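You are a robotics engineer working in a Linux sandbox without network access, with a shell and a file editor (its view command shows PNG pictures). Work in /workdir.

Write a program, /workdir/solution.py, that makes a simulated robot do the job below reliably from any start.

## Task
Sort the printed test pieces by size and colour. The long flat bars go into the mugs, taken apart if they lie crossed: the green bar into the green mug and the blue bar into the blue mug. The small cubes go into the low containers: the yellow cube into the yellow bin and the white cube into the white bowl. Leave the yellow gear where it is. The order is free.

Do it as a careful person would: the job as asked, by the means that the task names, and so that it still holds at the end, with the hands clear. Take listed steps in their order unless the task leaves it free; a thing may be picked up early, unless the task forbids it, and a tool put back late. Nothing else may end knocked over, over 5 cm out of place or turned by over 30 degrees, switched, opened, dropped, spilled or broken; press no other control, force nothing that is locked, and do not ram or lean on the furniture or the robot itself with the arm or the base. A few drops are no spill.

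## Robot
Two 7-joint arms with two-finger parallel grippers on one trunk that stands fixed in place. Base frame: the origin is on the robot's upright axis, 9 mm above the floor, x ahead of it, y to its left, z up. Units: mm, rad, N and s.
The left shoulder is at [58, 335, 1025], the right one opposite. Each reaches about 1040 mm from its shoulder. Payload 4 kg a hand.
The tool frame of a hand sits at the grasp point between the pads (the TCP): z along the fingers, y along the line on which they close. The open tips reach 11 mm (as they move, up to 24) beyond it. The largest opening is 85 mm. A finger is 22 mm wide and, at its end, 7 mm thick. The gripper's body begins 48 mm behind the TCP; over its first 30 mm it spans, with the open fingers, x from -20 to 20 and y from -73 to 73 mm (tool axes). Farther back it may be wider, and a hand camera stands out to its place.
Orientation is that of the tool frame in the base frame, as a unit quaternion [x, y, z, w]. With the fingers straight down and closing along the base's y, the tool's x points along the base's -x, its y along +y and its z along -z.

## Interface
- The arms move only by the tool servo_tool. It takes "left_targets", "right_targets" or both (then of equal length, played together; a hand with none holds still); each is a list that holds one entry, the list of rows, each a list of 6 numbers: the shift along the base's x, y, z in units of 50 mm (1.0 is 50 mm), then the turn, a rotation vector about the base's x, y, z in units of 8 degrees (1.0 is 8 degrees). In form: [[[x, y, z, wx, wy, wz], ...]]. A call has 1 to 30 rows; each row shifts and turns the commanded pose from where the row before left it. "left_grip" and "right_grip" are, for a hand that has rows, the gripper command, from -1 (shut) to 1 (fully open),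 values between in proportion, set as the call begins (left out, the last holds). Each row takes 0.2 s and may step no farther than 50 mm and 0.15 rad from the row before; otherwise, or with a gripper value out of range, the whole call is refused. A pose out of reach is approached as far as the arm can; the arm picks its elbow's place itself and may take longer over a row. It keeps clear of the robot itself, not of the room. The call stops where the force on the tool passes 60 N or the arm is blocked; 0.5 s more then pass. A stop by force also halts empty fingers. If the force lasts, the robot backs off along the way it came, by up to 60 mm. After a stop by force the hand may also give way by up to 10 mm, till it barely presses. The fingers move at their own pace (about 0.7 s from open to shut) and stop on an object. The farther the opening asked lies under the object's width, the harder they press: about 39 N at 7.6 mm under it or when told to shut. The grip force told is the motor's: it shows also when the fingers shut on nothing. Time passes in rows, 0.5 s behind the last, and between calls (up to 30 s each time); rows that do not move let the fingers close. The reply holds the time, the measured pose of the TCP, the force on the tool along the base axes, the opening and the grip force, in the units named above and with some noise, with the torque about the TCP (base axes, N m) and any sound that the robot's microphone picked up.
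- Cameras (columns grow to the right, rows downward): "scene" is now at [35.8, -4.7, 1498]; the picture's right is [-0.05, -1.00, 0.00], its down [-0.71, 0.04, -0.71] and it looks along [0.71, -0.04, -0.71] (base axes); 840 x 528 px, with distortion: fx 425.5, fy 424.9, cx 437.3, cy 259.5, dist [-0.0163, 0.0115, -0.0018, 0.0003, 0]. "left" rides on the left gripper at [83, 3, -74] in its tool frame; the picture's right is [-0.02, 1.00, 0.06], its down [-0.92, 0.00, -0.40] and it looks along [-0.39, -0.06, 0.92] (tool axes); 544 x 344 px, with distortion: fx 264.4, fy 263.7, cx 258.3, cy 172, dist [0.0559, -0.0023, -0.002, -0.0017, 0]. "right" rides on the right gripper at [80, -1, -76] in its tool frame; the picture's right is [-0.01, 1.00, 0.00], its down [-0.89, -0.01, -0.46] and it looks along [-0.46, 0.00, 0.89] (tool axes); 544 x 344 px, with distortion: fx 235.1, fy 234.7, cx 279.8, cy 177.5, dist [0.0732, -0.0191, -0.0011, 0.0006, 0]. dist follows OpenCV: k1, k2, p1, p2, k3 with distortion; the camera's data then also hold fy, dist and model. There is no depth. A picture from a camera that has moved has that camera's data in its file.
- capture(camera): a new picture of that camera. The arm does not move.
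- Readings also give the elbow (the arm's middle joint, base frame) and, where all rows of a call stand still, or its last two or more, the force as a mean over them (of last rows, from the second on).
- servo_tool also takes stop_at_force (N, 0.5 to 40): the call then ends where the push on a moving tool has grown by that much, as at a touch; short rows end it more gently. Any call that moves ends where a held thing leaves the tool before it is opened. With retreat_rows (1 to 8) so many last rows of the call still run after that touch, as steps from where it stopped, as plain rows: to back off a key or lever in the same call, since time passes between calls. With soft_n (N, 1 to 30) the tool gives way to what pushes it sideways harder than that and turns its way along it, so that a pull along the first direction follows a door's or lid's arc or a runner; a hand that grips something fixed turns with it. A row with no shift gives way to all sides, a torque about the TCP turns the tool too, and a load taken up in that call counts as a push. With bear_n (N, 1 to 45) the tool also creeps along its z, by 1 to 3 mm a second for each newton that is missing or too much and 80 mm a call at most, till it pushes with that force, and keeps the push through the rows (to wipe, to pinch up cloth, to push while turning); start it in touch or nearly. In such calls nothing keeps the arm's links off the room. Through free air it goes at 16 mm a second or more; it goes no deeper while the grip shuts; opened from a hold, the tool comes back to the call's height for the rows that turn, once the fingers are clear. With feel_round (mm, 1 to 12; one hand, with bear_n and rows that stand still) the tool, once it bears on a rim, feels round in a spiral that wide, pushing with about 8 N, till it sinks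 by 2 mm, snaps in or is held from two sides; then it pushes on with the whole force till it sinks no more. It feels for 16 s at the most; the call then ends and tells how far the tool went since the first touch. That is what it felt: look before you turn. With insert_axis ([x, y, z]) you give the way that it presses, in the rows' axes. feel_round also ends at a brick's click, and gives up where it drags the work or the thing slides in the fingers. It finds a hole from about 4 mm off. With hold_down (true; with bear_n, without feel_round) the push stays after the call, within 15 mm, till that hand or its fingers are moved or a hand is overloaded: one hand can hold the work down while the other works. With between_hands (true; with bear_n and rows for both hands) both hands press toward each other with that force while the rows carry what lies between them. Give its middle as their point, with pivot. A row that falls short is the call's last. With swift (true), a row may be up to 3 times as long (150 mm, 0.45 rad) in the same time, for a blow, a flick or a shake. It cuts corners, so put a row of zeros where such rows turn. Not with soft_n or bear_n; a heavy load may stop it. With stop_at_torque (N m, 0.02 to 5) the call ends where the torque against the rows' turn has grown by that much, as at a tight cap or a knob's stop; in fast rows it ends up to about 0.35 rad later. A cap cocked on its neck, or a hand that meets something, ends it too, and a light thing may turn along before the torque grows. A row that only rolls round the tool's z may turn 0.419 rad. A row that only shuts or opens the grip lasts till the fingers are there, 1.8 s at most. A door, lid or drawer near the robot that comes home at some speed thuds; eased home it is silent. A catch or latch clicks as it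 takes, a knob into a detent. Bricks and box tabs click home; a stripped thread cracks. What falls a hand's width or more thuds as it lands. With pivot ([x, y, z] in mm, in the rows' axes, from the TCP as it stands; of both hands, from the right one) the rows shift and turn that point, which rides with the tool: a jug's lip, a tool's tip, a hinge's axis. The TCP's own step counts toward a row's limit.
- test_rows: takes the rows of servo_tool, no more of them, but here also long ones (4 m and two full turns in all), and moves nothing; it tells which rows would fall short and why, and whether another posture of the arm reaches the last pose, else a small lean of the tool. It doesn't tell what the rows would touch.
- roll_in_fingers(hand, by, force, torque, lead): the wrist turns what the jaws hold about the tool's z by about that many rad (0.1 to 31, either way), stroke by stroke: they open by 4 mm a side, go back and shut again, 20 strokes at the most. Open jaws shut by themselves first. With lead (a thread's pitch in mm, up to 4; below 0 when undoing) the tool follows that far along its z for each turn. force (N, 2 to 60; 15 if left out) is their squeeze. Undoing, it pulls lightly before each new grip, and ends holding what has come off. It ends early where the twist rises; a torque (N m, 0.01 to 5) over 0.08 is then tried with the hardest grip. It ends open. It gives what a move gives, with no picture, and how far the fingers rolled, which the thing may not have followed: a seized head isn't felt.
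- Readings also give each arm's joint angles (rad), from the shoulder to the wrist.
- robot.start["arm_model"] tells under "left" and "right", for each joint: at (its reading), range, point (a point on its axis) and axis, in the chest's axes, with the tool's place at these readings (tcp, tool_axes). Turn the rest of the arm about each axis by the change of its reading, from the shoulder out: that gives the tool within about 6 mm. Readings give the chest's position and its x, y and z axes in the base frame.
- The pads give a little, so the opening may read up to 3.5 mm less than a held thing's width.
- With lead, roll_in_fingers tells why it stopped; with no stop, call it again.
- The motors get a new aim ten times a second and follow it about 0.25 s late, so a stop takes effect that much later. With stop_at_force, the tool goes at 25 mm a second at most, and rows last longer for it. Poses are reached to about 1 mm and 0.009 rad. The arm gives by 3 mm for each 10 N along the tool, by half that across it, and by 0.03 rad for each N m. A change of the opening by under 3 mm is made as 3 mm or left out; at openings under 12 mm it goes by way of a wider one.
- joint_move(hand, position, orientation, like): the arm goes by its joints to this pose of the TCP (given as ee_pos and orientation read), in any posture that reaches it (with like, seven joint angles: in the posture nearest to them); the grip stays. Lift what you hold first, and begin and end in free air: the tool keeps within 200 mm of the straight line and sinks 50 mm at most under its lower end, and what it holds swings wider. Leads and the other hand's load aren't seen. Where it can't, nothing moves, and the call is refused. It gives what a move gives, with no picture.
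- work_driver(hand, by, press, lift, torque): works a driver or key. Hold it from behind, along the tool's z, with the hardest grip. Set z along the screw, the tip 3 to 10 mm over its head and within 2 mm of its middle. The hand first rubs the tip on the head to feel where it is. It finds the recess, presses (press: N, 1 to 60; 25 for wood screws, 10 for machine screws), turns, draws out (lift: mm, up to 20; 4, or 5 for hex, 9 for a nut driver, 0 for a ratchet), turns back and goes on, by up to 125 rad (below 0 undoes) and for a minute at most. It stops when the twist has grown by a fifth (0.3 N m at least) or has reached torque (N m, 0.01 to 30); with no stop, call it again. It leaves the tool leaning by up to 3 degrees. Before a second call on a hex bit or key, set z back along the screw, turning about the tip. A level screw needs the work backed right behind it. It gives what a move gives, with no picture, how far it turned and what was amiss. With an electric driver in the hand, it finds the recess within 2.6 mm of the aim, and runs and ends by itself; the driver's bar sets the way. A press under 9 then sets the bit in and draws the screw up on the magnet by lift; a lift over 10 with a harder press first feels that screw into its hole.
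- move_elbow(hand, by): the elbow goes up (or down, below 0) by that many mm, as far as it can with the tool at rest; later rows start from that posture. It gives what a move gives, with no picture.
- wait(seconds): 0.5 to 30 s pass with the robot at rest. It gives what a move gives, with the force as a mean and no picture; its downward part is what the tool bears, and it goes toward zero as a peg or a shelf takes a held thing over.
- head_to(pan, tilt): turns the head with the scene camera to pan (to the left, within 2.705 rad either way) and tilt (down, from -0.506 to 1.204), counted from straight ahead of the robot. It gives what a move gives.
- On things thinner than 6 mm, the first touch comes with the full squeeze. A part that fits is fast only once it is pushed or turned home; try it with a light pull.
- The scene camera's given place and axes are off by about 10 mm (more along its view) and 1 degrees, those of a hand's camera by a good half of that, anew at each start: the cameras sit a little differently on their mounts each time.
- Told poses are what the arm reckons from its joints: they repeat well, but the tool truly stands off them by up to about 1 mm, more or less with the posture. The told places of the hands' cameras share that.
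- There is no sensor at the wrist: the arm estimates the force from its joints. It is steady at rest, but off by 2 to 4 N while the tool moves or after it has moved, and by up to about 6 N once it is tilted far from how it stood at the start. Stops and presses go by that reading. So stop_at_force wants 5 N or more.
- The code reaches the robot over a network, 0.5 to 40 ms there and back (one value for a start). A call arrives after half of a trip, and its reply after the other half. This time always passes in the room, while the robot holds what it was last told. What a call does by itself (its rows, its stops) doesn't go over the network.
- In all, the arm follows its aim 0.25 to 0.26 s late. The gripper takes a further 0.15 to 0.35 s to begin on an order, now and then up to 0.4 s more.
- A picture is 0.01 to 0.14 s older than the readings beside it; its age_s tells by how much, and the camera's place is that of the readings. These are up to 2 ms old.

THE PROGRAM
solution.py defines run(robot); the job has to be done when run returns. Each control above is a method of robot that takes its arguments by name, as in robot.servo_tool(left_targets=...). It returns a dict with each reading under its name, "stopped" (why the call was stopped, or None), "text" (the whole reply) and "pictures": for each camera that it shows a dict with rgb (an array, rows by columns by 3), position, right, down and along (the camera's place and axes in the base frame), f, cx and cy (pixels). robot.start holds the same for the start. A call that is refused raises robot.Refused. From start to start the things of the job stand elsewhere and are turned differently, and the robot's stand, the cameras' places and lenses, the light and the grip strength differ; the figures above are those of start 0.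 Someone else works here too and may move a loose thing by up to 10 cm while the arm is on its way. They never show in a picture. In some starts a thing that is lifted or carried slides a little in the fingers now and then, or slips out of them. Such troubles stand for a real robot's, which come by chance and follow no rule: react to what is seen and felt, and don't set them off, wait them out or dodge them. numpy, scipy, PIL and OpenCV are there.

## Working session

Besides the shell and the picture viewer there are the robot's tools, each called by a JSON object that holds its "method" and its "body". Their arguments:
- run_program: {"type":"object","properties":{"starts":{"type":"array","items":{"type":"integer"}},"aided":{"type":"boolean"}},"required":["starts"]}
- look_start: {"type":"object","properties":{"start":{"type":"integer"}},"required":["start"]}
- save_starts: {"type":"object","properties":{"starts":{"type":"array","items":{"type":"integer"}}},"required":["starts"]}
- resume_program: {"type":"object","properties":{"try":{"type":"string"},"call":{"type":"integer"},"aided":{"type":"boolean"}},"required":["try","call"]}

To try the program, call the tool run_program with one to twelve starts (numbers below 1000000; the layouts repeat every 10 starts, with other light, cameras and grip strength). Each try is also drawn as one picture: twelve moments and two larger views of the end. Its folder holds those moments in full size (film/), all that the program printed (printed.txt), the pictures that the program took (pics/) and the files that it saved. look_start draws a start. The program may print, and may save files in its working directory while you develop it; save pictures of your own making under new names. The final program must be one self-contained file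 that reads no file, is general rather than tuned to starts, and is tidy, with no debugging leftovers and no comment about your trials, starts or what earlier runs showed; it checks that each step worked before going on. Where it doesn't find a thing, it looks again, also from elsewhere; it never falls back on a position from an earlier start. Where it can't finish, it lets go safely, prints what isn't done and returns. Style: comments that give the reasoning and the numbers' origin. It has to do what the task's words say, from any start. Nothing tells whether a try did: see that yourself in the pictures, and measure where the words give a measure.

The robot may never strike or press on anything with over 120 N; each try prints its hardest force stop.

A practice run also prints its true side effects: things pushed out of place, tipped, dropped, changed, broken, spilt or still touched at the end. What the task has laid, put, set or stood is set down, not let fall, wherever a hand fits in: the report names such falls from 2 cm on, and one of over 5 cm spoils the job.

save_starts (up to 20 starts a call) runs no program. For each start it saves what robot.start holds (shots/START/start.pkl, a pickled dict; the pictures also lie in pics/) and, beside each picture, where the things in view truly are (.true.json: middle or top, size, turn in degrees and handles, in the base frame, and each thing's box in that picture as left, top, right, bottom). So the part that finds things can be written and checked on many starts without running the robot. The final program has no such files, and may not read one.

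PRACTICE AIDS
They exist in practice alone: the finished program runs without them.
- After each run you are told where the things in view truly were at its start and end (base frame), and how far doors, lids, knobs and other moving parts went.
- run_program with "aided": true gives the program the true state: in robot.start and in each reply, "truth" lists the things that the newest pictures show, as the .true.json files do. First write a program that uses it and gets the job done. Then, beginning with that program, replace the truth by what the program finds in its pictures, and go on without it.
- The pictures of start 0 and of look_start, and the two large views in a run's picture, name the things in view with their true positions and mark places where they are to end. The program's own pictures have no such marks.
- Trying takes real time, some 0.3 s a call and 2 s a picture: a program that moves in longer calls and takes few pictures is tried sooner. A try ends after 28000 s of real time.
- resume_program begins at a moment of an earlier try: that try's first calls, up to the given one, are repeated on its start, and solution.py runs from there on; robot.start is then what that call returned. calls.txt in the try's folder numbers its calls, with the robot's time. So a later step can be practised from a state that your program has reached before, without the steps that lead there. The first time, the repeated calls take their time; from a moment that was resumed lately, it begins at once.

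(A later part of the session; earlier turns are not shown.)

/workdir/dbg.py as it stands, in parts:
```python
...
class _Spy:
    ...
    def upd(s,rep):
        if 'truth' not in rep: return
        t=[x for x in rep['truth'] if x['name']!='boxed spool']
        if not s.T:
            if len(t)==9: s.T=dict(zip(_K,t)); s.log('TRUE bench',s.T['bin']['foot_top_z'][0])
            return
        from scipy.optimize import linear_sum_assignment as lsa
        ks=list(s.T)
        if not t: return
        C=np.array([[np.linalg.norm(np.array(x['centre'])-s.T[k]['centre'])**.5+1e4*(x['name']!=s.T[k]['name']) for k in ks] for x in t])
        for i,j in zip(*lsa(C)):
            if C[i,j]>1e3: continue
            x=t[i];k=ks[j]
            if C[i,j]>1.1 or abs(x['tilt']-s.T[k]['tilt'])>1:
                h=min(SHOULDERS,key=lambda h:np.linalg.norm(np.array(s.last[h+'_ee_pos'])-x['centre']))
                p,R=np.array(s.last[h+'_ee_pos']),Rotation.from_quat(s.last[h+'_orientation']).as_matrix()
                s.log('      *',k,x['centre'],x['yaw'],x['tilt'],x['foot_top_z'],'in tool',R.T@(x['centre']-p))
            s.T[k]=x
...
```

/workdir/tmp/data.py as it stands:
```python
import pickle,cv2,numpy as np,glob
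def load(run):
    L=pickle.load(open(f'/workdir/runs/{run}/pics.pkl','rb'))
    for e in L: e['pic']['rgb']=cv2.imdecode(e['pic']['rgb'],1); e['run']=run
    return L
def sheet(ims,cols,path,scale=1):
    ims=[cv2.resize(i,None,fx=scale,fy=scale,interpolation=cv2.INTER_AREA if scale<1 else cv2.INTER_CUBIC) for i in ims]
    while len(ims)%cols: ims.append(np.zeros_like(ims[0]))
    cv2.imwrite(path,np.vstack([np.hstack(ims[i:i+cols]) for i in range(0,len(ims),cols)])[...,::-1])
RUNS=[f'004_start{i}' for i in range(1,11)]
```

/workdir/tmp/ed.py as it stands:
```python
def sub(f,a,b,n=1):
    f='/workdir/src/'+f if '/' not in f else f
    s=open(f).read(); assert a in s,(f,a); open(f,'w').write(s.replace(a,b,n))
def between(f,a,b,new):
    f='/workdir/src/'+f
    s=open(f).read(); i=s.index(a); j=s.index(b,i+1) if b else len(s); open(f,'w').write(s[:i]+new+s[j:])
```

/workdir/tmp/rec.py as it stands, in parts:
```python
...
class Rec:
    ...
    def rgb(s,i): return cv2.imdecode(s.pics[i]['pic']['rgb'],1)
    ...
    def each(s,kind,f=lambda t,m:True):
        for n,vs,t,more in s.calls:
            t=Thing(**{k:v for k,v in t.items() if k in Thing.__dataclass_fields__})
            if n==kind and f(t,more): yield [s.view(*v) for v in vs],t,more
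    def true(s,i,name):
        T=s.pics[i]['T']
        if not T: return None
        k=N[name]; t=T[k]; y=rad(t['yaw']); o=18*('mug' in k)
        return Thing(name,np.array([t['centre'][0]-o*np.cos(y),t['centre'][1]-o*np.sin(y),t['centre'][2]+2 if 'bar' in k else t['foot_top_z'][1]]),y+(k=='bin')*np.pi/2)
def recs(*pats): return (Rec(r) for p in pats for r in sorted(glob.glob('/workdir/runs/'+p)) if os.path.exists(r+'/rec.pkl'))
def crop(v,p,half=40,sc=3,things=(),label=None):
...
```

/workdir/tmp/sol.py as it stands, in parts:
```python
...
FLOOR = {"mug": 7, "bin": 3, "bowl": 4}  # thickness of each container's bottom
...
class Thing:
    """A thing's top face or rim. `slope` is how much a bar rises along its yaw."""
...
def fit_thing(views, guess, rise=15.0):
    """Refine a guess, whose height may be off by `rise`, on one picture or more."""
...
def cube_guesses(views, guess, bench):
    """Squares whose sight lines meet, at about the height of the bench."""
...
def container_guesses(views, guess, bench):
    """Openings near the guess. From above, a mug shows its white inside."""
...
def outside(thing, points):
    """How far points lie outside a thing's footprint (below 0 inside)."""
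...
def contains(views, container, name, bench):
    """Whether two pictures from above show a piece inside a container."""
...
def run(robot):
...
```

{"method": "run_program", "body": {"starts": [11,12,13,14,15,16,17,18,19,20], "aided": true}}

```text
start 11: the program ran to its end; ended at 261 s after 143 calls; force stops 0; side effects: none; picture: runs/007_start11/film.png
truly, at the start (base frame, mm): test bar middle [631.0, 202.0, 758.0], turned -94.0 degrees; mug middle [805.0, 251.0, 799.0], turned -34.0 degrees; test bar middle [631.0, 202.0, 754.0], turned -44.0 degrees; mug middle [834.0, 65.0, 799.0], turned 115.0 degrees; test cube middle [737.0, 36.0, 762.0], turned -180.0 degrees; parts bin middle [844.0, -99.0, 787.0], turned -30.0 degrees; test cube middle [676.0, 28.0, 762.0], turned -175.0 degrees; rice bowl middle [604.0, -155.0, 779.0], turned 38.0 degrees; printed gear middle [593.0, 385.0, 761.0], turned -94.0 degrees
truly, at the end (base frame, mm): test bar middle [804.0, 260.0, 821.0], turned -2.0 degrees; mug middle [805.0, 251.0, 799.0], turned -34.0 degrees; test bar middle [854.0, 42.0, 821.0], turned -28.0 degrees; mug middle [834.0, 65.0, 799.0], turned 115.0 degrees; test cube middle [867.0, -97.0, 765.0], turned -175.0 degrees; parts bin middle [844.0, -99.0, 787.0], turned -30.0 degrees; test cube middle [604.0, -156.0, 766.0], turned -162.0 degrees; rice bowl middle [604.0, -155.0, 779.0], turned 38.0 degrees; printed gear middle [593.0, 385.0, 761.0], turned -94.0 degrees
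truly, parts that move: mailer box lid turns from 0 (shut) to 150 (open) degrees: 109.6 at the start, 109.6 to 118 on the way, 109.6 at the end
The yellow cube: it is not seen in its container.
The yellow cube is in the yellow bin.
The white cube is in the white bowl.
The green bar is in the green mug.
The blue bar is in the blue mug.

start 12: the program ran to its end; ended at 302 s after 171 calls; force stops 0; side effects: none; picture: runs/007_start12/film.png
truly, at the start (base frame, mm): test bar middle [707.0, 103.0, 764.0], turned -93.0 degrees; mug middle [851.0, 122.0, 806.0], turned -177.0 degrees; test bar middle [707.0, 103.0, 760.0], turned -43.0 degrees; mug middle [876.0, -8.0, 806.0], turned 160.0 degrees; test cube middle [746.0, 28.0, 768.0], turned 162.0 degrees; parts bin middle [893.0, -157.0, 796.0], turned 61.0 degrees; test cube middle [538.0, -202.0, 768.0], turned 151.0 degrees; rice bowl middle [671.0, -125.0, 784.0], turned 98.0 degrees
truly, at the end (base frame, mm): test bar middle [882.0, 119.0, 827.0], turned 170.0 degrees; mug middle [851.0, 122.0, 806.0], turned -177.0 degrees; test bar middle [906.0, -17.0, 828.0], turned -22.0 degrees; mug middle [876.0, -8.0, 806.0], turned 160.0 degrees; test cube middle [935.0, -146.0, 771.0], turned 150.0 degrees; parts bin middle [884.0, -152.0, 796.0], turned 60.0 degrees; test cube middle [672.0, -126.0, 772.0], turned 109.0 degrees; rice bowl middle [671.0, -125.0, 784.0], turned 98.0 degrees
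truly, parts that move: mailer box lid turns from 0 (shut) to 150 (open) degrees: 110.4 at the start, 110.4 to 110.4 on the way, 110.4 at the end; mailer box lid turns from 0 (shut) to 150 (open) degrees: 110.4 at the start, 110.4 to 110.4 on the way, 110.4 at the end; mailer box lid turns from 0 (shut) to 150 (open) degrees: 110.6 at the start, 110.6 to 110.6 on the way, 110.6 at the end; near end flap turns from 0 (shut) to 170 (open) degrees: 100 at the start, 100 to 100 on the way, 100 at the end
The yellow cube: it is not seen in its container.
The white cube: stopped in row 4 (right hand): the force on the tool changed by as much as was asked; the commanded pose now lies on the row's line, as far along as the tool got.
The yellow cube is in the yellow bin.
The white cube is in the white bowl.
The green bar is in the green mug.
The blue bar is in the blue mug.

start 13: the program ran to its end; ended at 682 s after 518 calls; force stops 0; side effects: none; picture: runs/007_start13/film.png
truly, at the start (base frame, mm): test bar middle [658.0, 211.0, 748.0], turned -84.0 degrees; mug middle [807.0, 300.0, 789.0], turned -150.0 degrees; test bar middle [658.0, 211.0, 744.0], turned -34.0 degrees; mug middle [849.0, 102.0, 789.0], turned 82.0 degrees; test cube middle [680.0, 100.0, 752.0], turned 16.0 degrees; parts bin middle [853.0, -65.0, 779.0], turned 88.0 degrees; test cube middle [523.0, 180.0, 752.0], turned 13.0 degrees; rice bowl middle [605.0, -42.0, 769.0], turned -155.0 degrees; printed gear middle [588.0, 384.0, 752.0], turned -84.0 degrees; boxed spool middle [741.0, 473.0, 845.0], turned -76.0 degrees; boxed spool middle [741.0, 473.0, 776.0], turned -78.0 degrees
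truly, at the end (base frame, mm): test bar middle [836.0, 307.0, 811.0], turned -9.0 degrees; mug middle [807.0, 300.0, 789.0], turned -150.0 degrees; test bar middle [860.0, 81.0, 811.0], turned -21.0 degrees; mug middle [849.0, 102.0, 789.0], turned 82.0 degrees; test cube middle [885.0, -93.0, 755.0], turned 2.0 degrees; parts bin middle [853.0, -65.0, 779.0], turned 88.0 degrees; rice bowl middle [605.0, -41.0, 769.0], turned -155.0 degrees; printed gear middle [588.0, 384.0, 752.0], turned -84.0 degrees
truly, parts that move: mailer box lid turns from 0 (shut) to 150 (open) degrees: 110.3 at the start, 110.3 to 118 on the way, 118 at the end
The yellow cube: it is not seen in its container.
The yellow cube: the yellow cube was not found.
The yellow cube: the yellow cube was not found.
The blue bar: stopped in row 5 (left hand): the held thing left the tool; the commanded pose is now the measured one.
The yellow cube: it is not seen in its container.
The yellow cube: the yellow cube was not found.
The yellow cube: the yellow cube was not found.
Not done: the yellow cube is not known to be in the yellow bin (the yellow cube was not found).
The white cube is in the white bowl.
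The green bar is in the green mug.
The blue bar is in the blue mug.

start 14: the program ran to its end; ended at 581 s after 478 calls; force stops 0; side effects: none; picture: runs/007_start14/film.png
truly, at the start (base frame, mm): test bar middle [669.0, 66.0, 756.0], turned -96.0 degrees; mug middle [937.0, 73.0, 797.0], turned -110.0 degrees; test bar middle [669.0, 66.0, 752.0], turned -46.0 degrees; mug middle [919.0, -88.0, 797.0], turned 98.0 degrees; test cube middle [584.0, 2.0, 760.0], turned -130.0 degrees; parts bin middle [910.0, -237.0, 785.0], turned 165.0 degrees; test cube middle [790.0, -49.0, 760.0], turned 27.0 degrees; rice bowl middle [772.0, -162.0, 777.0], turned 80.0 degrees; printed gear middle [640.0, 251.0, 759.0], turned -96.0 degrees
truly, at the end (base frame, mm): test bar middle [671.0, 18.0, 754.0], turned -104.0 degrees; mug middle [937.0, 73.0, 797.0], turned -110.0 degrees; test bar middle [669.0, 66.0, 752.0], turned -46.0 degrees; mug middle [919.0, -88.0, 797.0], turned 98.0 degrees; parts bin middle [910.0, -238.0, 785.0], turned 165.0 degrees; test cube middle [772.0, -163.0, 764.0], turned 13.0 degrees; rice bowl middle [772.0, -162.0, 777.0], turned 80.0 degrees
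truly, parts that move: mailer box lid turns from 0 (shut) to 150 (open) degrees: 109.8 at the start, 109.8 to 109.8 on the way, 109.8 at the end; mailer box lid turns from 0 (shut) to 150 (open) degrees: 109.8 at the start, 109.8 to 109.8 on the way, 109.8 at the end; mailer box lid turns from 0 (shut) to 150 (open) degrees: 110.1 at the start, 110.1 to 110.1 on the way, 110.1 at the end
The yellow cube: it is not seen in its container.
The green bar: stopped in row 3 (left hand): the held thing left the tool; the commanded pose is now the measured one.
The green bar: the green mug was not found.
The green bar: the green mug was not found.
The blue bar: it lies under the other bar.
The green bar: stopped in row 7 (left hand): the held thing left the tool; the commanded pose is now the measured one.
The green bar: the green mug was not found.
The green bar: the green mug was not found.
The blue bar: it lies under the other bar.
The yellow cube is in the yellow bin.
The white cube is in the white bowl.
Not done: the green bar is not known to be in the green mug (the green mug was not found).
Not done: the blue bar is not known to be in the blue mug (it lies under the other bar).

start 15: the program ran to its end; ended at 278 s after 153 calls; force stops 0; side effects: none; picture: runs/007_start15/film.png
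truly, at the start (base frame, mm): test bar middle [735.0, 102.0, 748.0], turned -96.0 degrees; mug middle [944.0, 116.0, 790.0], turned -67.0 degrees; test bar middle [735.0, 102.0, 744.0], turned -46.0 degrees; mug middle [855.0, -32.0, 790.0], turned 176.0 degrees; test cube middle [558.0, -26.0, 752.0], turned 170.0 degrees; parts bin middle [885.0, -217.0, 779.0], turned -173.0 degrees; test cube middle [614.0, 23.0, 752.0], turned 10.0 degrees; rice bowl middle [683.0, -185.0, 769.0], turned 159.0 degrees
truly, at the end (base frame, mm): test bar middle [950.0, 136.0, 811.0], turned -157.0 degrees; mug middle [944.0, 116.0, 790.0], turned -67.0 degrees; test bar middle [885.0, -40.0, 811.0], turned -20.0 degrees; mug middle [855.0, -32.0, 790.0], turned 176.0 degrees; test cube middle [891.0, -213.0, 755.0], turned -162.0 degrees; parts bin middle [885.0, -217.0, 779.0], turned -173.0 degrees; test cube middle [683.0, -184.0, 756.0], turned 14.0 degrees; rice bowl middle [683.0, -185.0, 769.0], turned 159.0 degrees
truly, parts that move: mailer box lid turns from 0 (shut) to 150 (open) degrees: 110.5 at the start, 110.5 to 118 on the way, 118 at the end
The yellow cube: it no longer lies where it was.
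The yellow cube is in the yellow bin.
The white cube is in the white bowl.
The green bar is in the green mug.
The blue bar is in the blue mug.

start 16: the program ran to its end; ended at 301 s after 163 calls; force stops 0; side effects: none; picture: runs/007_start16/film.png
truly, at the start (base frame, mm): test bar middle [660.0, 27.0, 761.0], turned -95.0 degrees; mug middle [879.0, 15.0, 803.0], turned 171.0 degrees; test bar middle [660.0, 27.0, 757.0], turned -45.0 degrees; mug middle [878.0, -105.0, 803.0], turned 162.0 degrees; test cube middle [780.0, -66.0, 765.0], turned 8.0 degrees; parts bin middle [765.0, -235.0, 791.0], turned -169.0 degrees; test cube middle [558.0, -13.0, 765.0], turned 47.0 degrees; rice bowl middle [613.0, -220.0, 781.0], turned 69.0 degrees
truly, at the end (base frame, mm): test bar middle [909.0, 18.0, 824.0], turned -154.0 degrees; mug middle [879.0, 15.0, 803.0], turned 171.0 degrees; test bar middle [908.0, -116.0, 824.0], turned -28.0 degrees; mug middle [878.0, -105.0, 803.0], turned 162.0 degrees; test cube middle [767.0, -232.0, 768.0], turned 44.0 degrees; parts bin middle [765.0, -235.0, 791.0], turned -169.0 degrees; test cube middle [615.0, -218.0, 769.0], turned 102.0 degrees; rice bowl middle [613.0, -220.0, 781.0], turned 69.0 degrees
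truly, parts that move: near end flap turns from 0 (shut) to 170 (open) degrees: 100 at the start, 100 to 100 on the way, 100 at the end; mailer box lid turns from 0 (shut) to 150 (open) degrees: 109.9 at the start, 109.9 to 109.9 on the way, 109.9 at the end
The blue bar: the fingers did not close on it.
The yellow cube is in the yellow bin.
The white cube is in the white bowl.
The green bar is in the green mug.
The blue bar is in the blue mug.

start 17: the program ran to its end; ended at 581 s after 481 calls; force stops 0; side effects: none; picture: runs/007_start17/film.png
truly, at the start (base frame, mm): test bar middle [661.0, 175.0, 749.0], turned -89.0 degrees; mug middle [772.0, 179.0, 791.0], turned -84.0 degrees; test bar middle [661.0, 175.0, 745.0], turned -39.0 degrees; mug middle [909.0, 55.0, 791.0], turned 49.0 degrees; test cube middle [585.0, -6.0, 753.0], turned 145.0 degrees; parts bin middle [806.0, -114.0, 779.0], turned -72.0 degrees; test cube middle [588.0, -52.0, 753.0], turned -110.0 degrees; rice bowl middle [644.0, -136.0, 770.0], turned -5.0 degrees
truly, at the end (base frame, mm): test bar middle [783.0, 193.0, 812.0], turned -17.0 degrees; mug middle [772.0, 179.0, 791.0], turned -84.0 degrees; test bar middle [661.0, 175.0, 745.0], turned -39.0 degrees; mug middle [909.0, 55.0, 791.0], turned 49.0 degrees; test cube middle [827.0, -126.0, 756.0], turned 52.0 degrees; parts bin middle [806.0, -112.0, 779.0], turned -71.0 degrees; test cube middle [644.0, -135.0, 757.0], turned -71.0 degrees; rice bowl middle [644.0, -136.0, 770.0], turned -5.0 degrees; printed gear middle [609.0, 354.0, 752.0], turned -89.0 degrees
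truly, parts that move: mailer box lid turns from 0 (shut) to 150 (open) degrees: 118 at the start, 118 to 118 on the way, 118 at the end
The yellow cube: it is not seen in its container.
The yellow cube: the yellow cube was not found.
The blue bar: the blue mug was not found.
The blue bar: the blue mug was not found.
The blue bar: the blue mug was not found.
The blue bar: the blue mug was not found.
The blue bar: the blue mug was not found.
The blue bar: the blue mug was not found.
The yellow cube is in the yellow bin.
The white cube is in the white bowl.
The green bar is in the green mug.
Not done: the blue bar is not known to be in the blue mug (the blue mug was not found).

start 18: the program ran to its end; ended at 543 s after 355 calls; force stops 0; side effects: none; picture: runs/007_start18/film.png
truly, at the start (base frame, mm): test bar middle [584.0, -39.0, 751.0], turned -97.0 degrees; mug middle [793.0, -26.0, 792.0], turned 52.0 degrees; test bar middle [584.0, -39.0, 747.0], turned -47.0 degrees; mug middle [728.0, -201.0, 792.0], turned -2.0 degrees; test cube middle [671.0, -101.0, 755.0], turned -177.0 degrees; parts bin middle [716.0, -313.0, 779.0], turned -100.0 degrees; test cube middle [492.0, -98.0, 755.0], turned 179.0 degrees; rice bowl middle [544.0, -284.0, 771.0], turned 112.0 degrees; printed gear middle [555.0, 146.0, 754.0], turned -97.0 degrees; boxed spool middle [716.0, 252.0, 848.0], turned -113.0 degrees
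truly, at the end (base frame, mm): test bar middle [795.0, -34.0, 814.0], turned -161.0 degrees; mug middle [793.0, -26.0, 792.0], turned 52.0 degrees; test bar middle [723.0, -199.0, 814.0], turned -171.0 degrees; mug middle [728.0, -201.0, 792.0], turned -2.0 degrees; test cube middle [716.0, -313.0, 757.0], turned -106.0 degrees; parts bin middle [716.0, -313.0, 779.0], turned -100.0 degrees; test cube middle [543.0, -282.0, 759.0], turned 180.0 degrees; rice bowl middle [544.0, -284.0, 771.0], turned 112.0 degrees
The green bar: the green mug was not found.
The green bar: the arm fell short.
The green bar: the green mug was not found.
The blue bar: stopped in row 1 (right hand): the held thing left the tool; the commanded pose is now the measured one.
The green bar: the green mug was not found.
The green bar: the green mug was not found.
The yellow cube is in the yellow bin.
The white cube is in the white bowl.
The green bar is in the green mug.
The blue bar is in the blue mug.

start 19: the program ran to its end; ended at 254 s after 137 calls; force stops 0; side effects: none; picture: runs/007_start19/film.png
truly, at the start (base frame, mm): test bar middle [699.0, 68.0, 763.0], turned -91.0 degrees; mug middle [911.0, 126.0, 805.0], turned -75.0 degrees; test bar middle [699.0, 68.0, 759.0], turned -41.0 degrees; mug middle [893.0, -61.0, 805.0], turned -174.0 degrees; test cube middle [618.0, -205.0, 767.0], turned 163.0 degrees; parts bin middle [836.0, -234.0, 793.0], turned -43.0 degrees; test cube middle [562.0, 39.0, 767.0], turned 118.0 degrees; rice bowl middle [565.0, -93.0, 783.0], turned 93.0 degrees; printed gear middle [652.0, 249.0, 766.0], turned -91.0 degrees
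truly, at the end (base frame, mm): test bar middle [920.0, 146.0, 826.0], turned -166.0 degrees; mug middle [911.0, 126.0, 805.0], turned -75.0 degrees; test bar middle [922.0, -68.0, 827.0], turned -31.0 degrees; mug middle [893.0, -61.0, 805.0], turned -174.0 degrees; test cube middle [840.0, -230.0, 770.0], turned 54.0 degrees; parts bin middle [836.0, -234.0, 793.0], turned -43.0 degrees; test cube middle [563.0, -92.0, 771.0], turned 50.0 degrees; rice bowl middle [565.0, -93.0, 783.0], turned 93.0 degrees
truly, parts that move: mailer box lid turns from 0 (shut) to 150 (open) degrees: 109.6 at the start, 109.6 to 109.6 on the way, 109.6 at the end
The yellow cube is in the yellow bin.
The white cube is in the white bowl.
The green bar is in the green mug.
The blue bar is in the blue mug.

start 20: the program ran to its end; ended at 618 s after 479 calls; force stops 0; side effects: none; picture: runs/007_start20/film.png
truly, at the start (base frame, mm): test bar middle [667.0, 136.0, 747.0], turned -94.0 degrees; mug middle [828.0, 185.0, 789.0], turned 154.0 degrees; test bar middle [667.0, 136.0, 743.0], turned -44.0 degrees; mug middle [818.0, -22.0, 789.0], turned -3.0 degrees; test cube middle [665.0, 1.0, 751.0], turned -88.0 degrees; parts bin middle [825.0, -178.0, 779.0], turned 112.0 degrees; test cube middle [615.0, -40.0, 751.0], turned -171.0 degrees; rice bowl middle [653.0, -158.0, 769.0], turned -105.0 degrees; printed gear middle [628.0, 319.0, 751.0], turned -94.0 degrees; boxed spool middle [766.0, 439.0, 845.0], turned -61.0 degrees; boxed spool middle [766.0, 439.0, 776.0], turned -63.0 degrees
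truly, at the end (base frame, mm): test bar middle [858.0, 174.0, 810.0], turned 167.0 degrees; mug middle [828.0, 185.0, 789.0], turned 154.0 degrees; test bar middle [812.0, -27.0, 810.0], turned -22.0 degrees; mug middle [818.0, -22.0, 789.0], turned -3.0 degrees; test cube middle [850.0, -194.0, 754.0], turned 144.0 degrees; parts bin middle [825.0, -178.0, 779.0], turned 112.0 degrees; test cube middle [654.0, -157.0, 755.0], turned -163.0 degrees; rice bowl middle [653.0, -158.0, 769.0], turned -105.0 degrees
truly, parts that move: mailer box lid turns from 0 (shut) to 150 (open) degrees: 110.5 at the start, 110.5 to 110.5 on the way, 110.5 at the end
The yellow cube: it is not seen in its container.
The white cube: it no longer lies where it was.
The blue bar: the blue mug was not found.
The blue bar: the blue mug was not found.
The blue bar: the blue mug was not found.
The blue bar: the blue mug was not found.
The blue bar: the blue mug was not found.
The yellow cube is in the yellow bin.
The white cube is in the white bowl.
The green bar is in the green mug.
The blue bar is in the blue mug.
```

View /workdir/runs/007_start15/film.png

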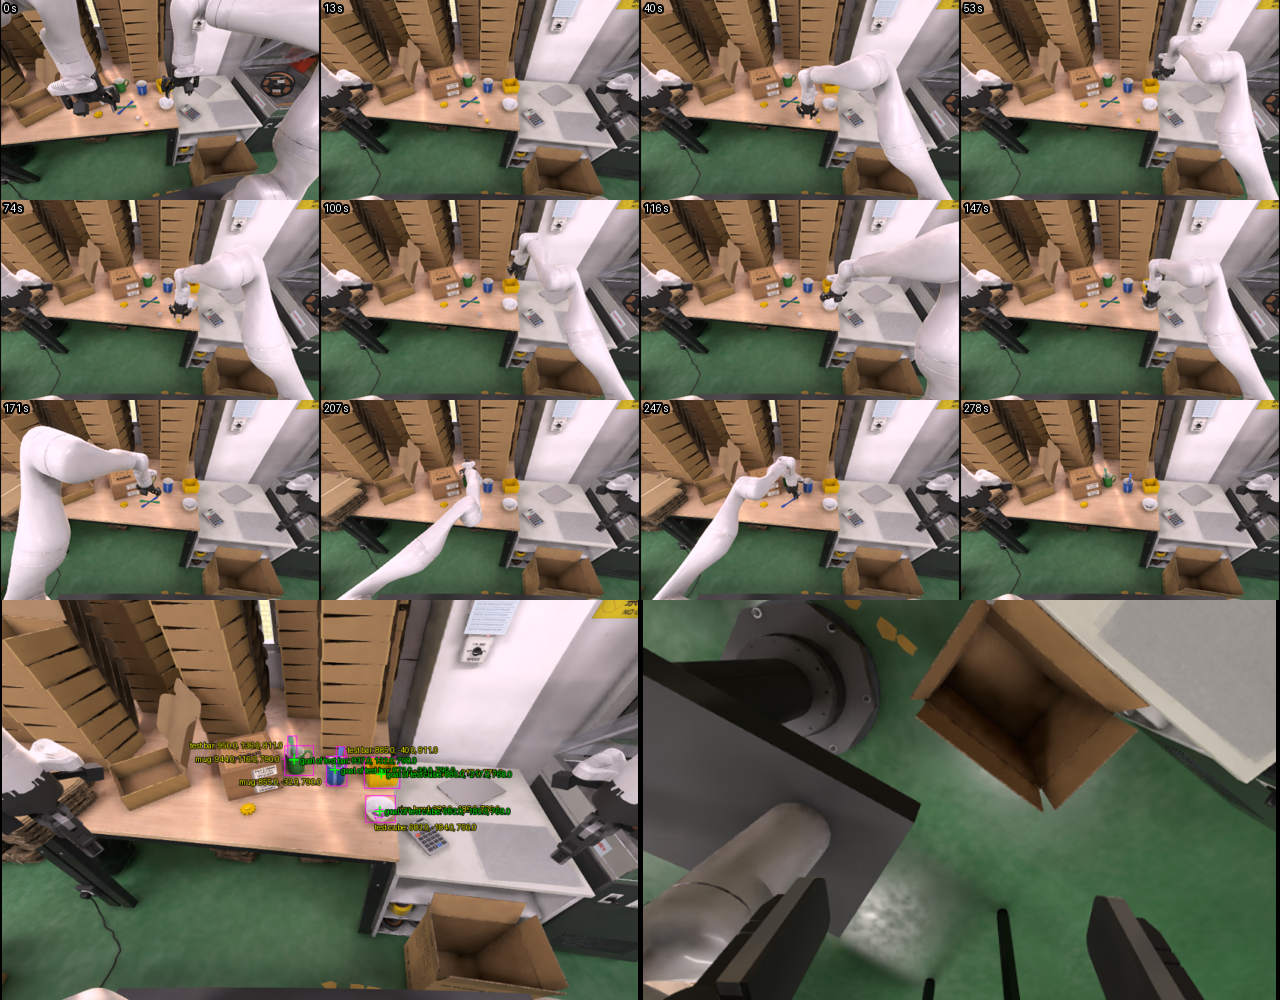

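```bash
cd /workdir && ls runs/007_start15 runs/004_start5; grep -il "mailer" -r runs/004_start* shots/[0-9]/ 2>/dev/null | head; cd tmp; python - <<'EOF'
from rec import *
ims=[]
for n in ('007_start11','007_start13','007_start15'):
    r=Rec(n); I=[i for i,p in enumerate(r.pics) if p['cam']=='scene']
    st=pickle.load(open(f'/workdir/shots/{n[-2:]}/start.pkl','rb'))
    ims+=[st['pictures']['scene']['rgb'][60:420,:320],r.rgb(I[0])[60:420,:320],r.rgb(I[-1])[60:420,:320],np.clip(4*np.abs(r.rgb(I[0]).astype(int)-r.rgb(I[-1])),0,255).astype(np.uint8)[60:420,:320]]
sheet(ims,4,'a.png')
EOF
```

```text
runs/004_start5:
calls.txt
film
film.png
log.txt
pics
pics.pkl
printed.txt
solution.py

runs/007_start15:
calls.txt
film
film.png
log.txt
pics
printed.txt
rec.pkl
solution.py
```

View /workdir/tmp/a.png

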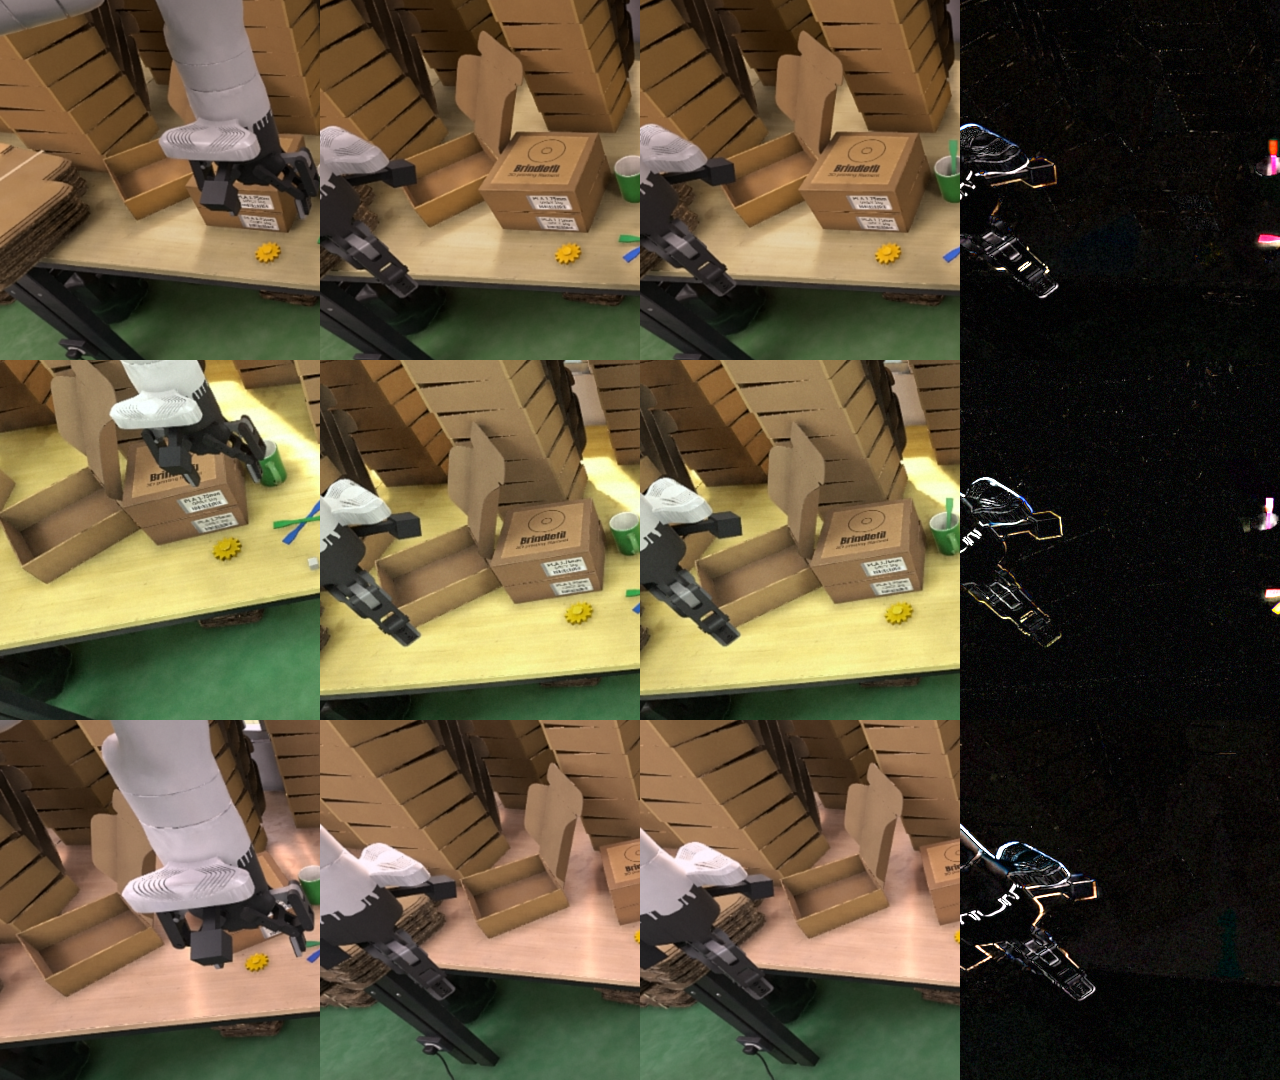

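```bash
cd /workdir/tmp; python - <<'EOF'
from rec import *
ims=[]
for r in recs('007*'):
    seen=set()
    for V,g,m in r.each('measure',lambda t,m:t.shape in FLOOR):
        t=r.true(V[0].id,g.name); d=np.linalg.norm((t.top-g.top)[:2])
        if d>70: continue
        G=list(container_guesses(V,g,*m)); F=[fit_thing(V,s) for s in G]; f=max(F,key=lambda f:f.score); ft=fit_thing(V,t)
        if f.score<0.7 or np.abs(f.top-t.top).max()>4: print(r.run,V[0].id,g.name,'d %.0f'%d,'guess err',[round(np.linalg.norm((s.top-t.top)[:2])) for s in G[::6 if g.shape=='bin' else 1]],round(f.score,2),f.top-t.top,round(f.length),'| from true',round(ft.score,2),ft.top-t.top,round(ft.length))
        if f.score<0.55 and g.name not in seen: seen.add(g.name); ims+=[crop(v,t.top,80,1.6,[ft],label=f'{r.run[-2:]} {v.id}') for v in V]
sheet(ims,4,'a.png')
EOF
```

```text
007_start11 32 blue mug d 13 guess err [13] 0.66 [ 0.8 -0.4 -0.9] 78 | from true 0.69 [ 0.8 -0.4 -1.9] 80
007_start11 39 blue mug d 2 guess err [2] 0.67 [ 1.  -0.8  1.6] 78 | from true 0.64 [ 1.1 -0.9  1.6] 79Traceback (most recent call last):
  File "<stdin>", line 6, in <module>
AttributeError: 'NoneType' object has no attribute 'top'
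```

View /workdir/tmp/a.png

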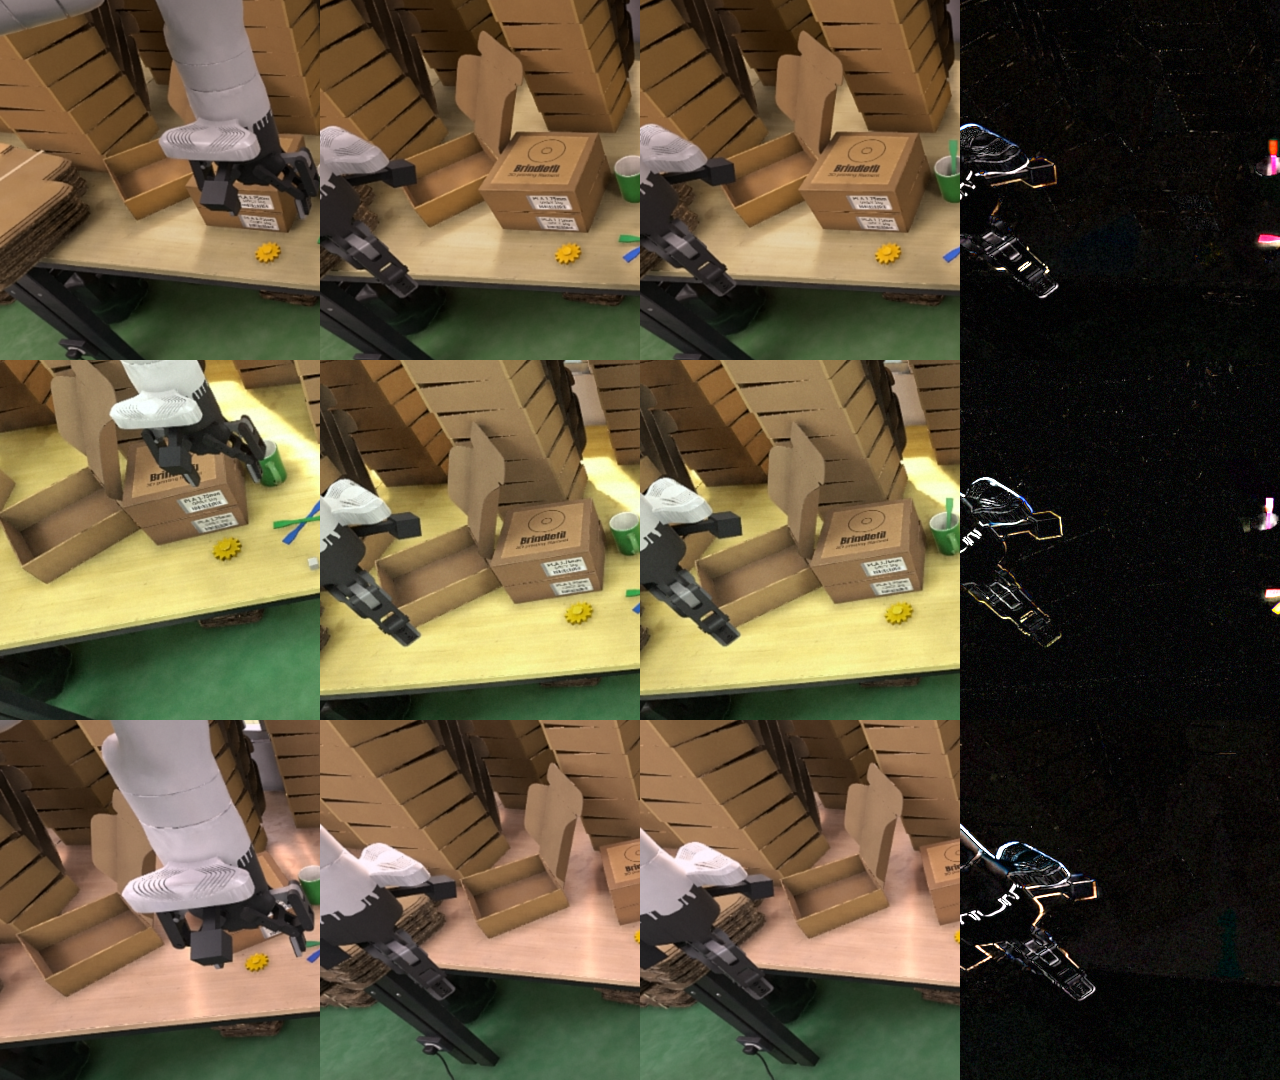

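```bash
cd /workdir; grep -c "TRUE bench" runs/007*/log.txt; grep -n "TRUE bench" runs/007*/log.txt; python - <<'EOF'
import json,glob
for s in (2,12,14,16):
    print(s,[ (x['name']) for x in json.load(open(glob.glob(f'/workdir/shots/{s}/pics/*scene.true.json')[0]))] if isinstance(json.load(open(glob.glob(f'/workdir/shots/{s}/pics/*scene.true.json')[0])),list) else json.load(open(glob.glob(f'/workdir/shots/{s}/pics/*scene.true.json')[0])).keys())
EOF
ls runs/007_start12/pics | head -5; du -sh runs; df -h . | tail -1; nproc
```

```text
runs/007_start11/log.txt:1
runs/007_start12/log.txt:1
runs/007_start13/log.txt:1
runs/007_start14/log.txt:1
runs/007_start15/log.txt:1
runs/007_start16/log.txt:1
runs/007_start17/log.txt:1
runs/007_start18/log.txt:1
runs/007_start19/log.txt:1
runs/007_start20/log.txt:1
runs/007_start11/log.txt:4:TRUE bench 752.0
runs/007_start12/log.txt:19:TRUE bench 758.0
runs/007_start13/log.txt:4:TRUE bench 742.0
runs/007_start14/log.txt:4:TRUE bench 750.0
runs/007_start15/log.txt:17:TRUE bench 742.0
runs/007_start16/log.txt:62:TRUE bench 755.0
runs/007_start17/log.txt:6:TRUE bench 743.0
runs/007_start18/log.txt:4:TRUE bench 745.0
runs/007_start19/log.txt:4:TRUE bench 757.0
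runs/007_start20/log.txt:4:TRUE bench 741.0
2 dict_keys(['time_s', 'things'])
12 dict_keys(['time_s', 'things'])
14 dict_keys(['time_s', 'things'])
16 dict_keys(['time_s', 'things'])
000_left.json
000_left.png
000_right.json
000_right.png
000_scene.json
1011M	runs
/dev/vda        252G  2.5G   79G   4% /
2
```

```bash
cd /workdir/tmp; python - <<'EOF'
from ed import *
sub('/workdir/dbg.py',"if len(t)==9: s.T=dict(zip(_K,t));","if [x['name'] for x in t[:8]]==['test bar','mug','test bar','mug','test cube','parts bin','test cube','rice bowl']: s.T=dict(zip(_K,t[:8]+[{**t[0],'name':'printed gear'}]));")
sub('/workdir/tmp/rec.py',"T=s.pics[i]['T']\n","T=next((p['T'] for p in s.pics[i:] if p['T']),None)\n")
EOF
cat > t_cont.py <<'EOF'
from rec import *
ims=[];n=0
for r in recs(*sys.argv[1:]):
    seen=set(); c=0
    for V,g,m in r.each('measure',lambda t,m:t.shape in FLOOR):
        t=r.true(V[0].id,g.name); d=np.linalg.norm((t.top-g.top)[:2])
        if d>70: continue
        n+=1
        G=list(container_guesses(V,g,*m)); F=[fit_thing(V,s) for s in G]; f=max(F,key=lambda f:f.score); ft=fit_thing(V,t)
        if (f.score<0.65 or np.abs(f.top-t.top).max()>4) and (c:=c+1)<5: print(r.run,V[0].id,g.name,'d %.0f'%d,'guess err',[round(np.linalg.norm((s.top-t.top)[:2])) for s in G[::6 if g.shape=='bin' else 1]],round(f.score,2),f.top-t.top,round(f.length),'| from true',round(ft.score,2),ft.top-t.top,round(ft.length))
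        if f.score<0.55 and g.name not in seen: seen.add(g.name); ims+=[crop(v,t.top,90,1.6,[],label=f'{r.run[-2:]} {v.id}') for v in V]
print(n)
if ims: sheet(ims,4,'a.png')
EOF
python t_cont.py '007*'
```

```text
007_start14 48 green mug d 55 guess err [55] 0.04 [54.6 -8.5  0.2] 78 | from true 0.84 [-0.2 -0.3 -1.3] 80
007_start14 68 green mug d 55 guess err [55] 0.02 [54.1 -3.3 -4.3] 78 | from true 0.84 [-0.3 -0.2 -1.1] 80
007_start14 89 green mug d 55 guess err [55] 0.0 [54.5 -6.8 -1. ] 78 | from true 0.97 [-0.8 -0.1  0.2] 80
007_start14 112 blue mug d 50 guess err [50] 0.03 [52.5 -4.6  1.5] 79 | from true 0.87 [-0.6 -0.7  0.4] 79
007_start16 44 blue mug d 1 guess err [1] 0.61 [1.5 0.6 1.3] 80 | from true 0.54 [0.6 1.1 3. ] 80
007_start17 1 yellow bin d 11 guess err [5, 11] 0.83 [ 1.7  0.6 -8.4] 125 | from true 0.81 [ 1.7  0.7 -8.3] 125
007_start17 7 yellow bin d 2 guess err [10, 2] 1.0 [ 1.2  1.8 -4.8] 123 | from true 1.0 [ 1.2  1.8 -4.8] 123
007_start17 10 yellow bin d 19 guess err [1, 19] 0.84 [-0.6  0.6  4.4] 117 | from true 0.83 [-0.7  0.8  4.4] 117
007_start17 45 yellow bin d 19 guess err [13, 19] 0.7 [2.7 1.4 5.4] 119 | from true 0.66 [1.4 0.9 5.3] 117
007_start18 19 green mug d 17 guess err [17] 0.4 [ 2.2 -0.9 -1.2] 79 | from true 0.42 [ 2.1 -0.3 -1.1] 78
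007_start18 44 green mug d 15 guess err [15] 0.48 [ 2.4 -0.1  0.3] 78 | from true 0.49 [2.4 0.  0.4] 78
007_start18 70 green mug d 2 guess err [2] 0.43 [ 1.7 -0.4 -0.3] 77 | from true 0.44 [ 1.7 -0.4 -0.2] 78
007_start18 86 blue mug d 1 guess err [1] 0.56 [ 0.7 -0.9 -0.9] 77 | from true 0.56 [ 0.7 -0.9 -0.8] 77
007_start19 19 green mug d 14 guess err [14] 0.59 [ 0.9 -0.3  1.2] 77 | from true 0.62 [ 0.9 -0.3  1.3] 80
007_start19 29 blue mug d 15 guess err [15] 0.59 [-0.8 -0.2  0.1] 78 | from true 0.6 [-0.7 -0.1 -0.7] 78
007_start20 35 green mug d 1 guess err [1] 0.67 [-0.2  0.7  4.1] 76 | from true 0.61 [-0.3  0.7  4.2] 78
007_start20 38 blue mug d 39 guess err [39] 0.05 [28.4 -2.9 -4.8] 78 | from true 0.82 [-0.3  0.3 -4. ] 80
007_start20 67 blue mug d 39 guess err [39] 0.04 [27.5 -4.1 -7.4] 78 | from true 0.83 [ 0.3  1.  -1.7] 79
007_start20 96 blue mug d 39 guess err [39] 0.06 [25.6 -1.2 -3.8] 78 | from true 0.83 [-0.4  2.  -1.6] 80
127
```

View /workdir/tmp/a.png

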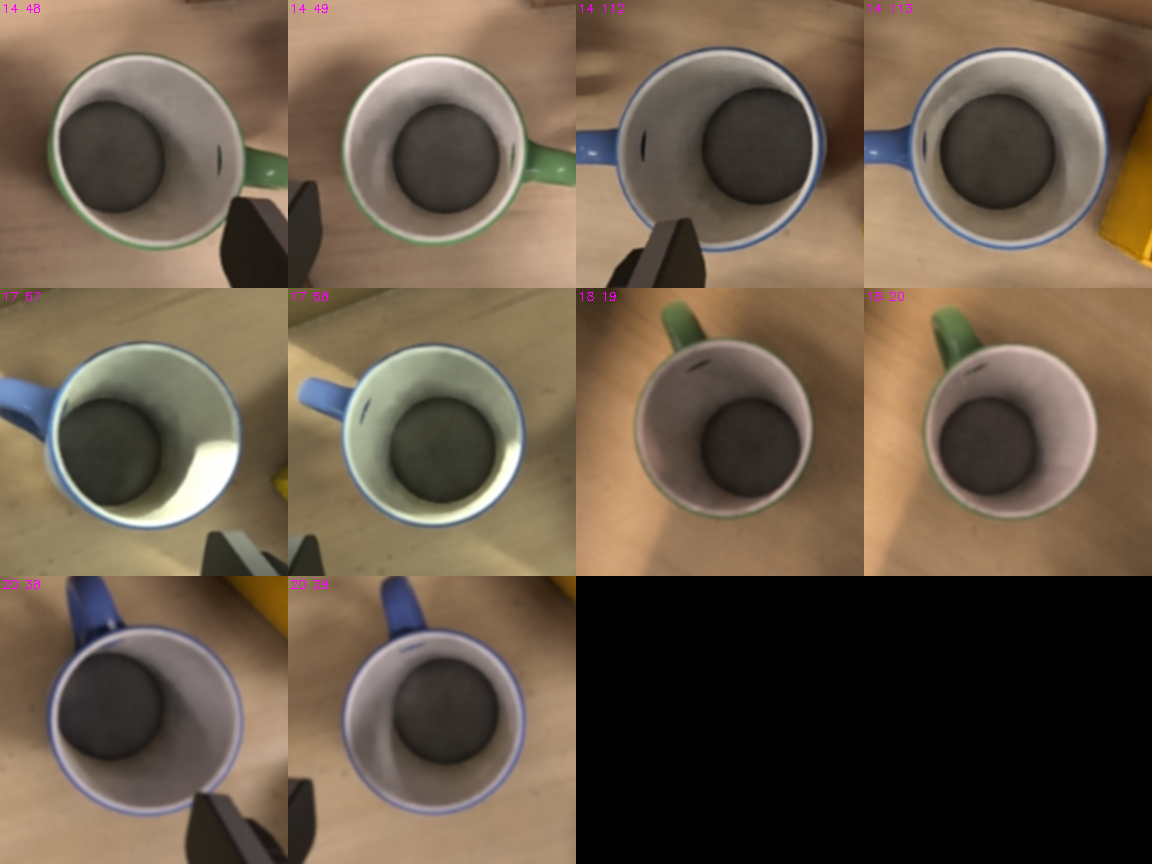

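```bash
cd /workdir/tmp; grep -h "CAMERA_ERROR" ../runs/007_start17/log.txt | head -8; for s in 11 12 13 14 15 16 17 18 19 20; do echo -n "$s: "; grep -c CAMERA_ERROR ../runs/007_start$s/log.txt; done | xargs; python - <<'EOF'
from rec import *
ims=[]
for r in recs('007*'):
    for V,c,m in r.each('contains',lambda t,m:t.shape=='bin'):
        t=r.true(V[0].id,m[0])
        if outside(c,t.top)<0:
            ft=fit_thing(V,t); print(r.run,V[0].id,contains(V,c,*m),round(ft.score,2),ft.top-t.top,round(ft.length,1),round(ft.width,1),round(outside(c,t.top)),[round(np.linalg.norm(g.top-t.top)) for g in cube_guesses(V,Thing(m[0],c.top),m[1])][::3])
            ims+=[crop(v,t.top,40,3,label=f'{r.run[-2:]} {v.id}') for v in V]; break
sheet(ims,6,'a.png',0.85)
EOF
```

```text
CAMERA_ERROR [-4.3  2.5 -4.6] [-0.  -0.   0.1] 0.82 [0.6s]
CAMERA_ERROR [2.8 3.2 7.8] [-0.   0.   0.2] 0.98 [0.5s]
CAMERA_ERROR [ -2.3   0.5 -11.2] [0.  0.  0.1] 0.50 [0.6s]
CAMERA_ERROR [-4.2  1.9 -4.5] [-0.   0.   0.1] 0.84 [0.6s]
CAMERA_ERROR [-4.2  2.  -4.5] [-0.   0.   0.1] 0.76 [0.6s]
CAMERA_ERROR [-4.4  1.9 -4.7] [-0.  0.  0.] 0.96 [0.6s]
11: 21 12: 4 13: 10 14: 3 15: 2 16: 2 17: 6 18: 118 19: 4 20: 16
007_start11 7 False 0.72 [-1.6  0.9  5. ] 22.0 19.8 -28 [7, 76]
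007_start12 7 False 0.74 [ 0.1 -0.2  2.3] 20.5 19.9 -18 [112]
007_start13 7 False 0.5 [ 1.2 -3.4 -2.9] 20.0 20.1 -23 []
007_start14 9 False 0.73 [ 0.1 -1.3  1. ] 21.3 20.8 -27 []
007_start15 13 True 0.89 [ 0.4 -0.1 -0.8] 21.4 21.0 -42 [3, 132, 48]
007_start16 1 False 0.05 [0.6 1.8 3.8] 20.0 20.0 -49 []
007_start17 7 False 0.56 [ 2.2  0.6 -3.5] 20.3 19.9 -29 [92, 86, 163]
007_start18 7 True 0.59 [ 1.4  0.2 -3.1] 20.6 21.4 -48 [9]
007_start19 7 True 0.61 [ 2.3  0.9 -0.5] 21.0 21.0 -50 [4, 9, 134]
007_start20 7 False 0.57 [ 0.9  1.7 -2.1] 20.0 20.4 -23 [107]
```

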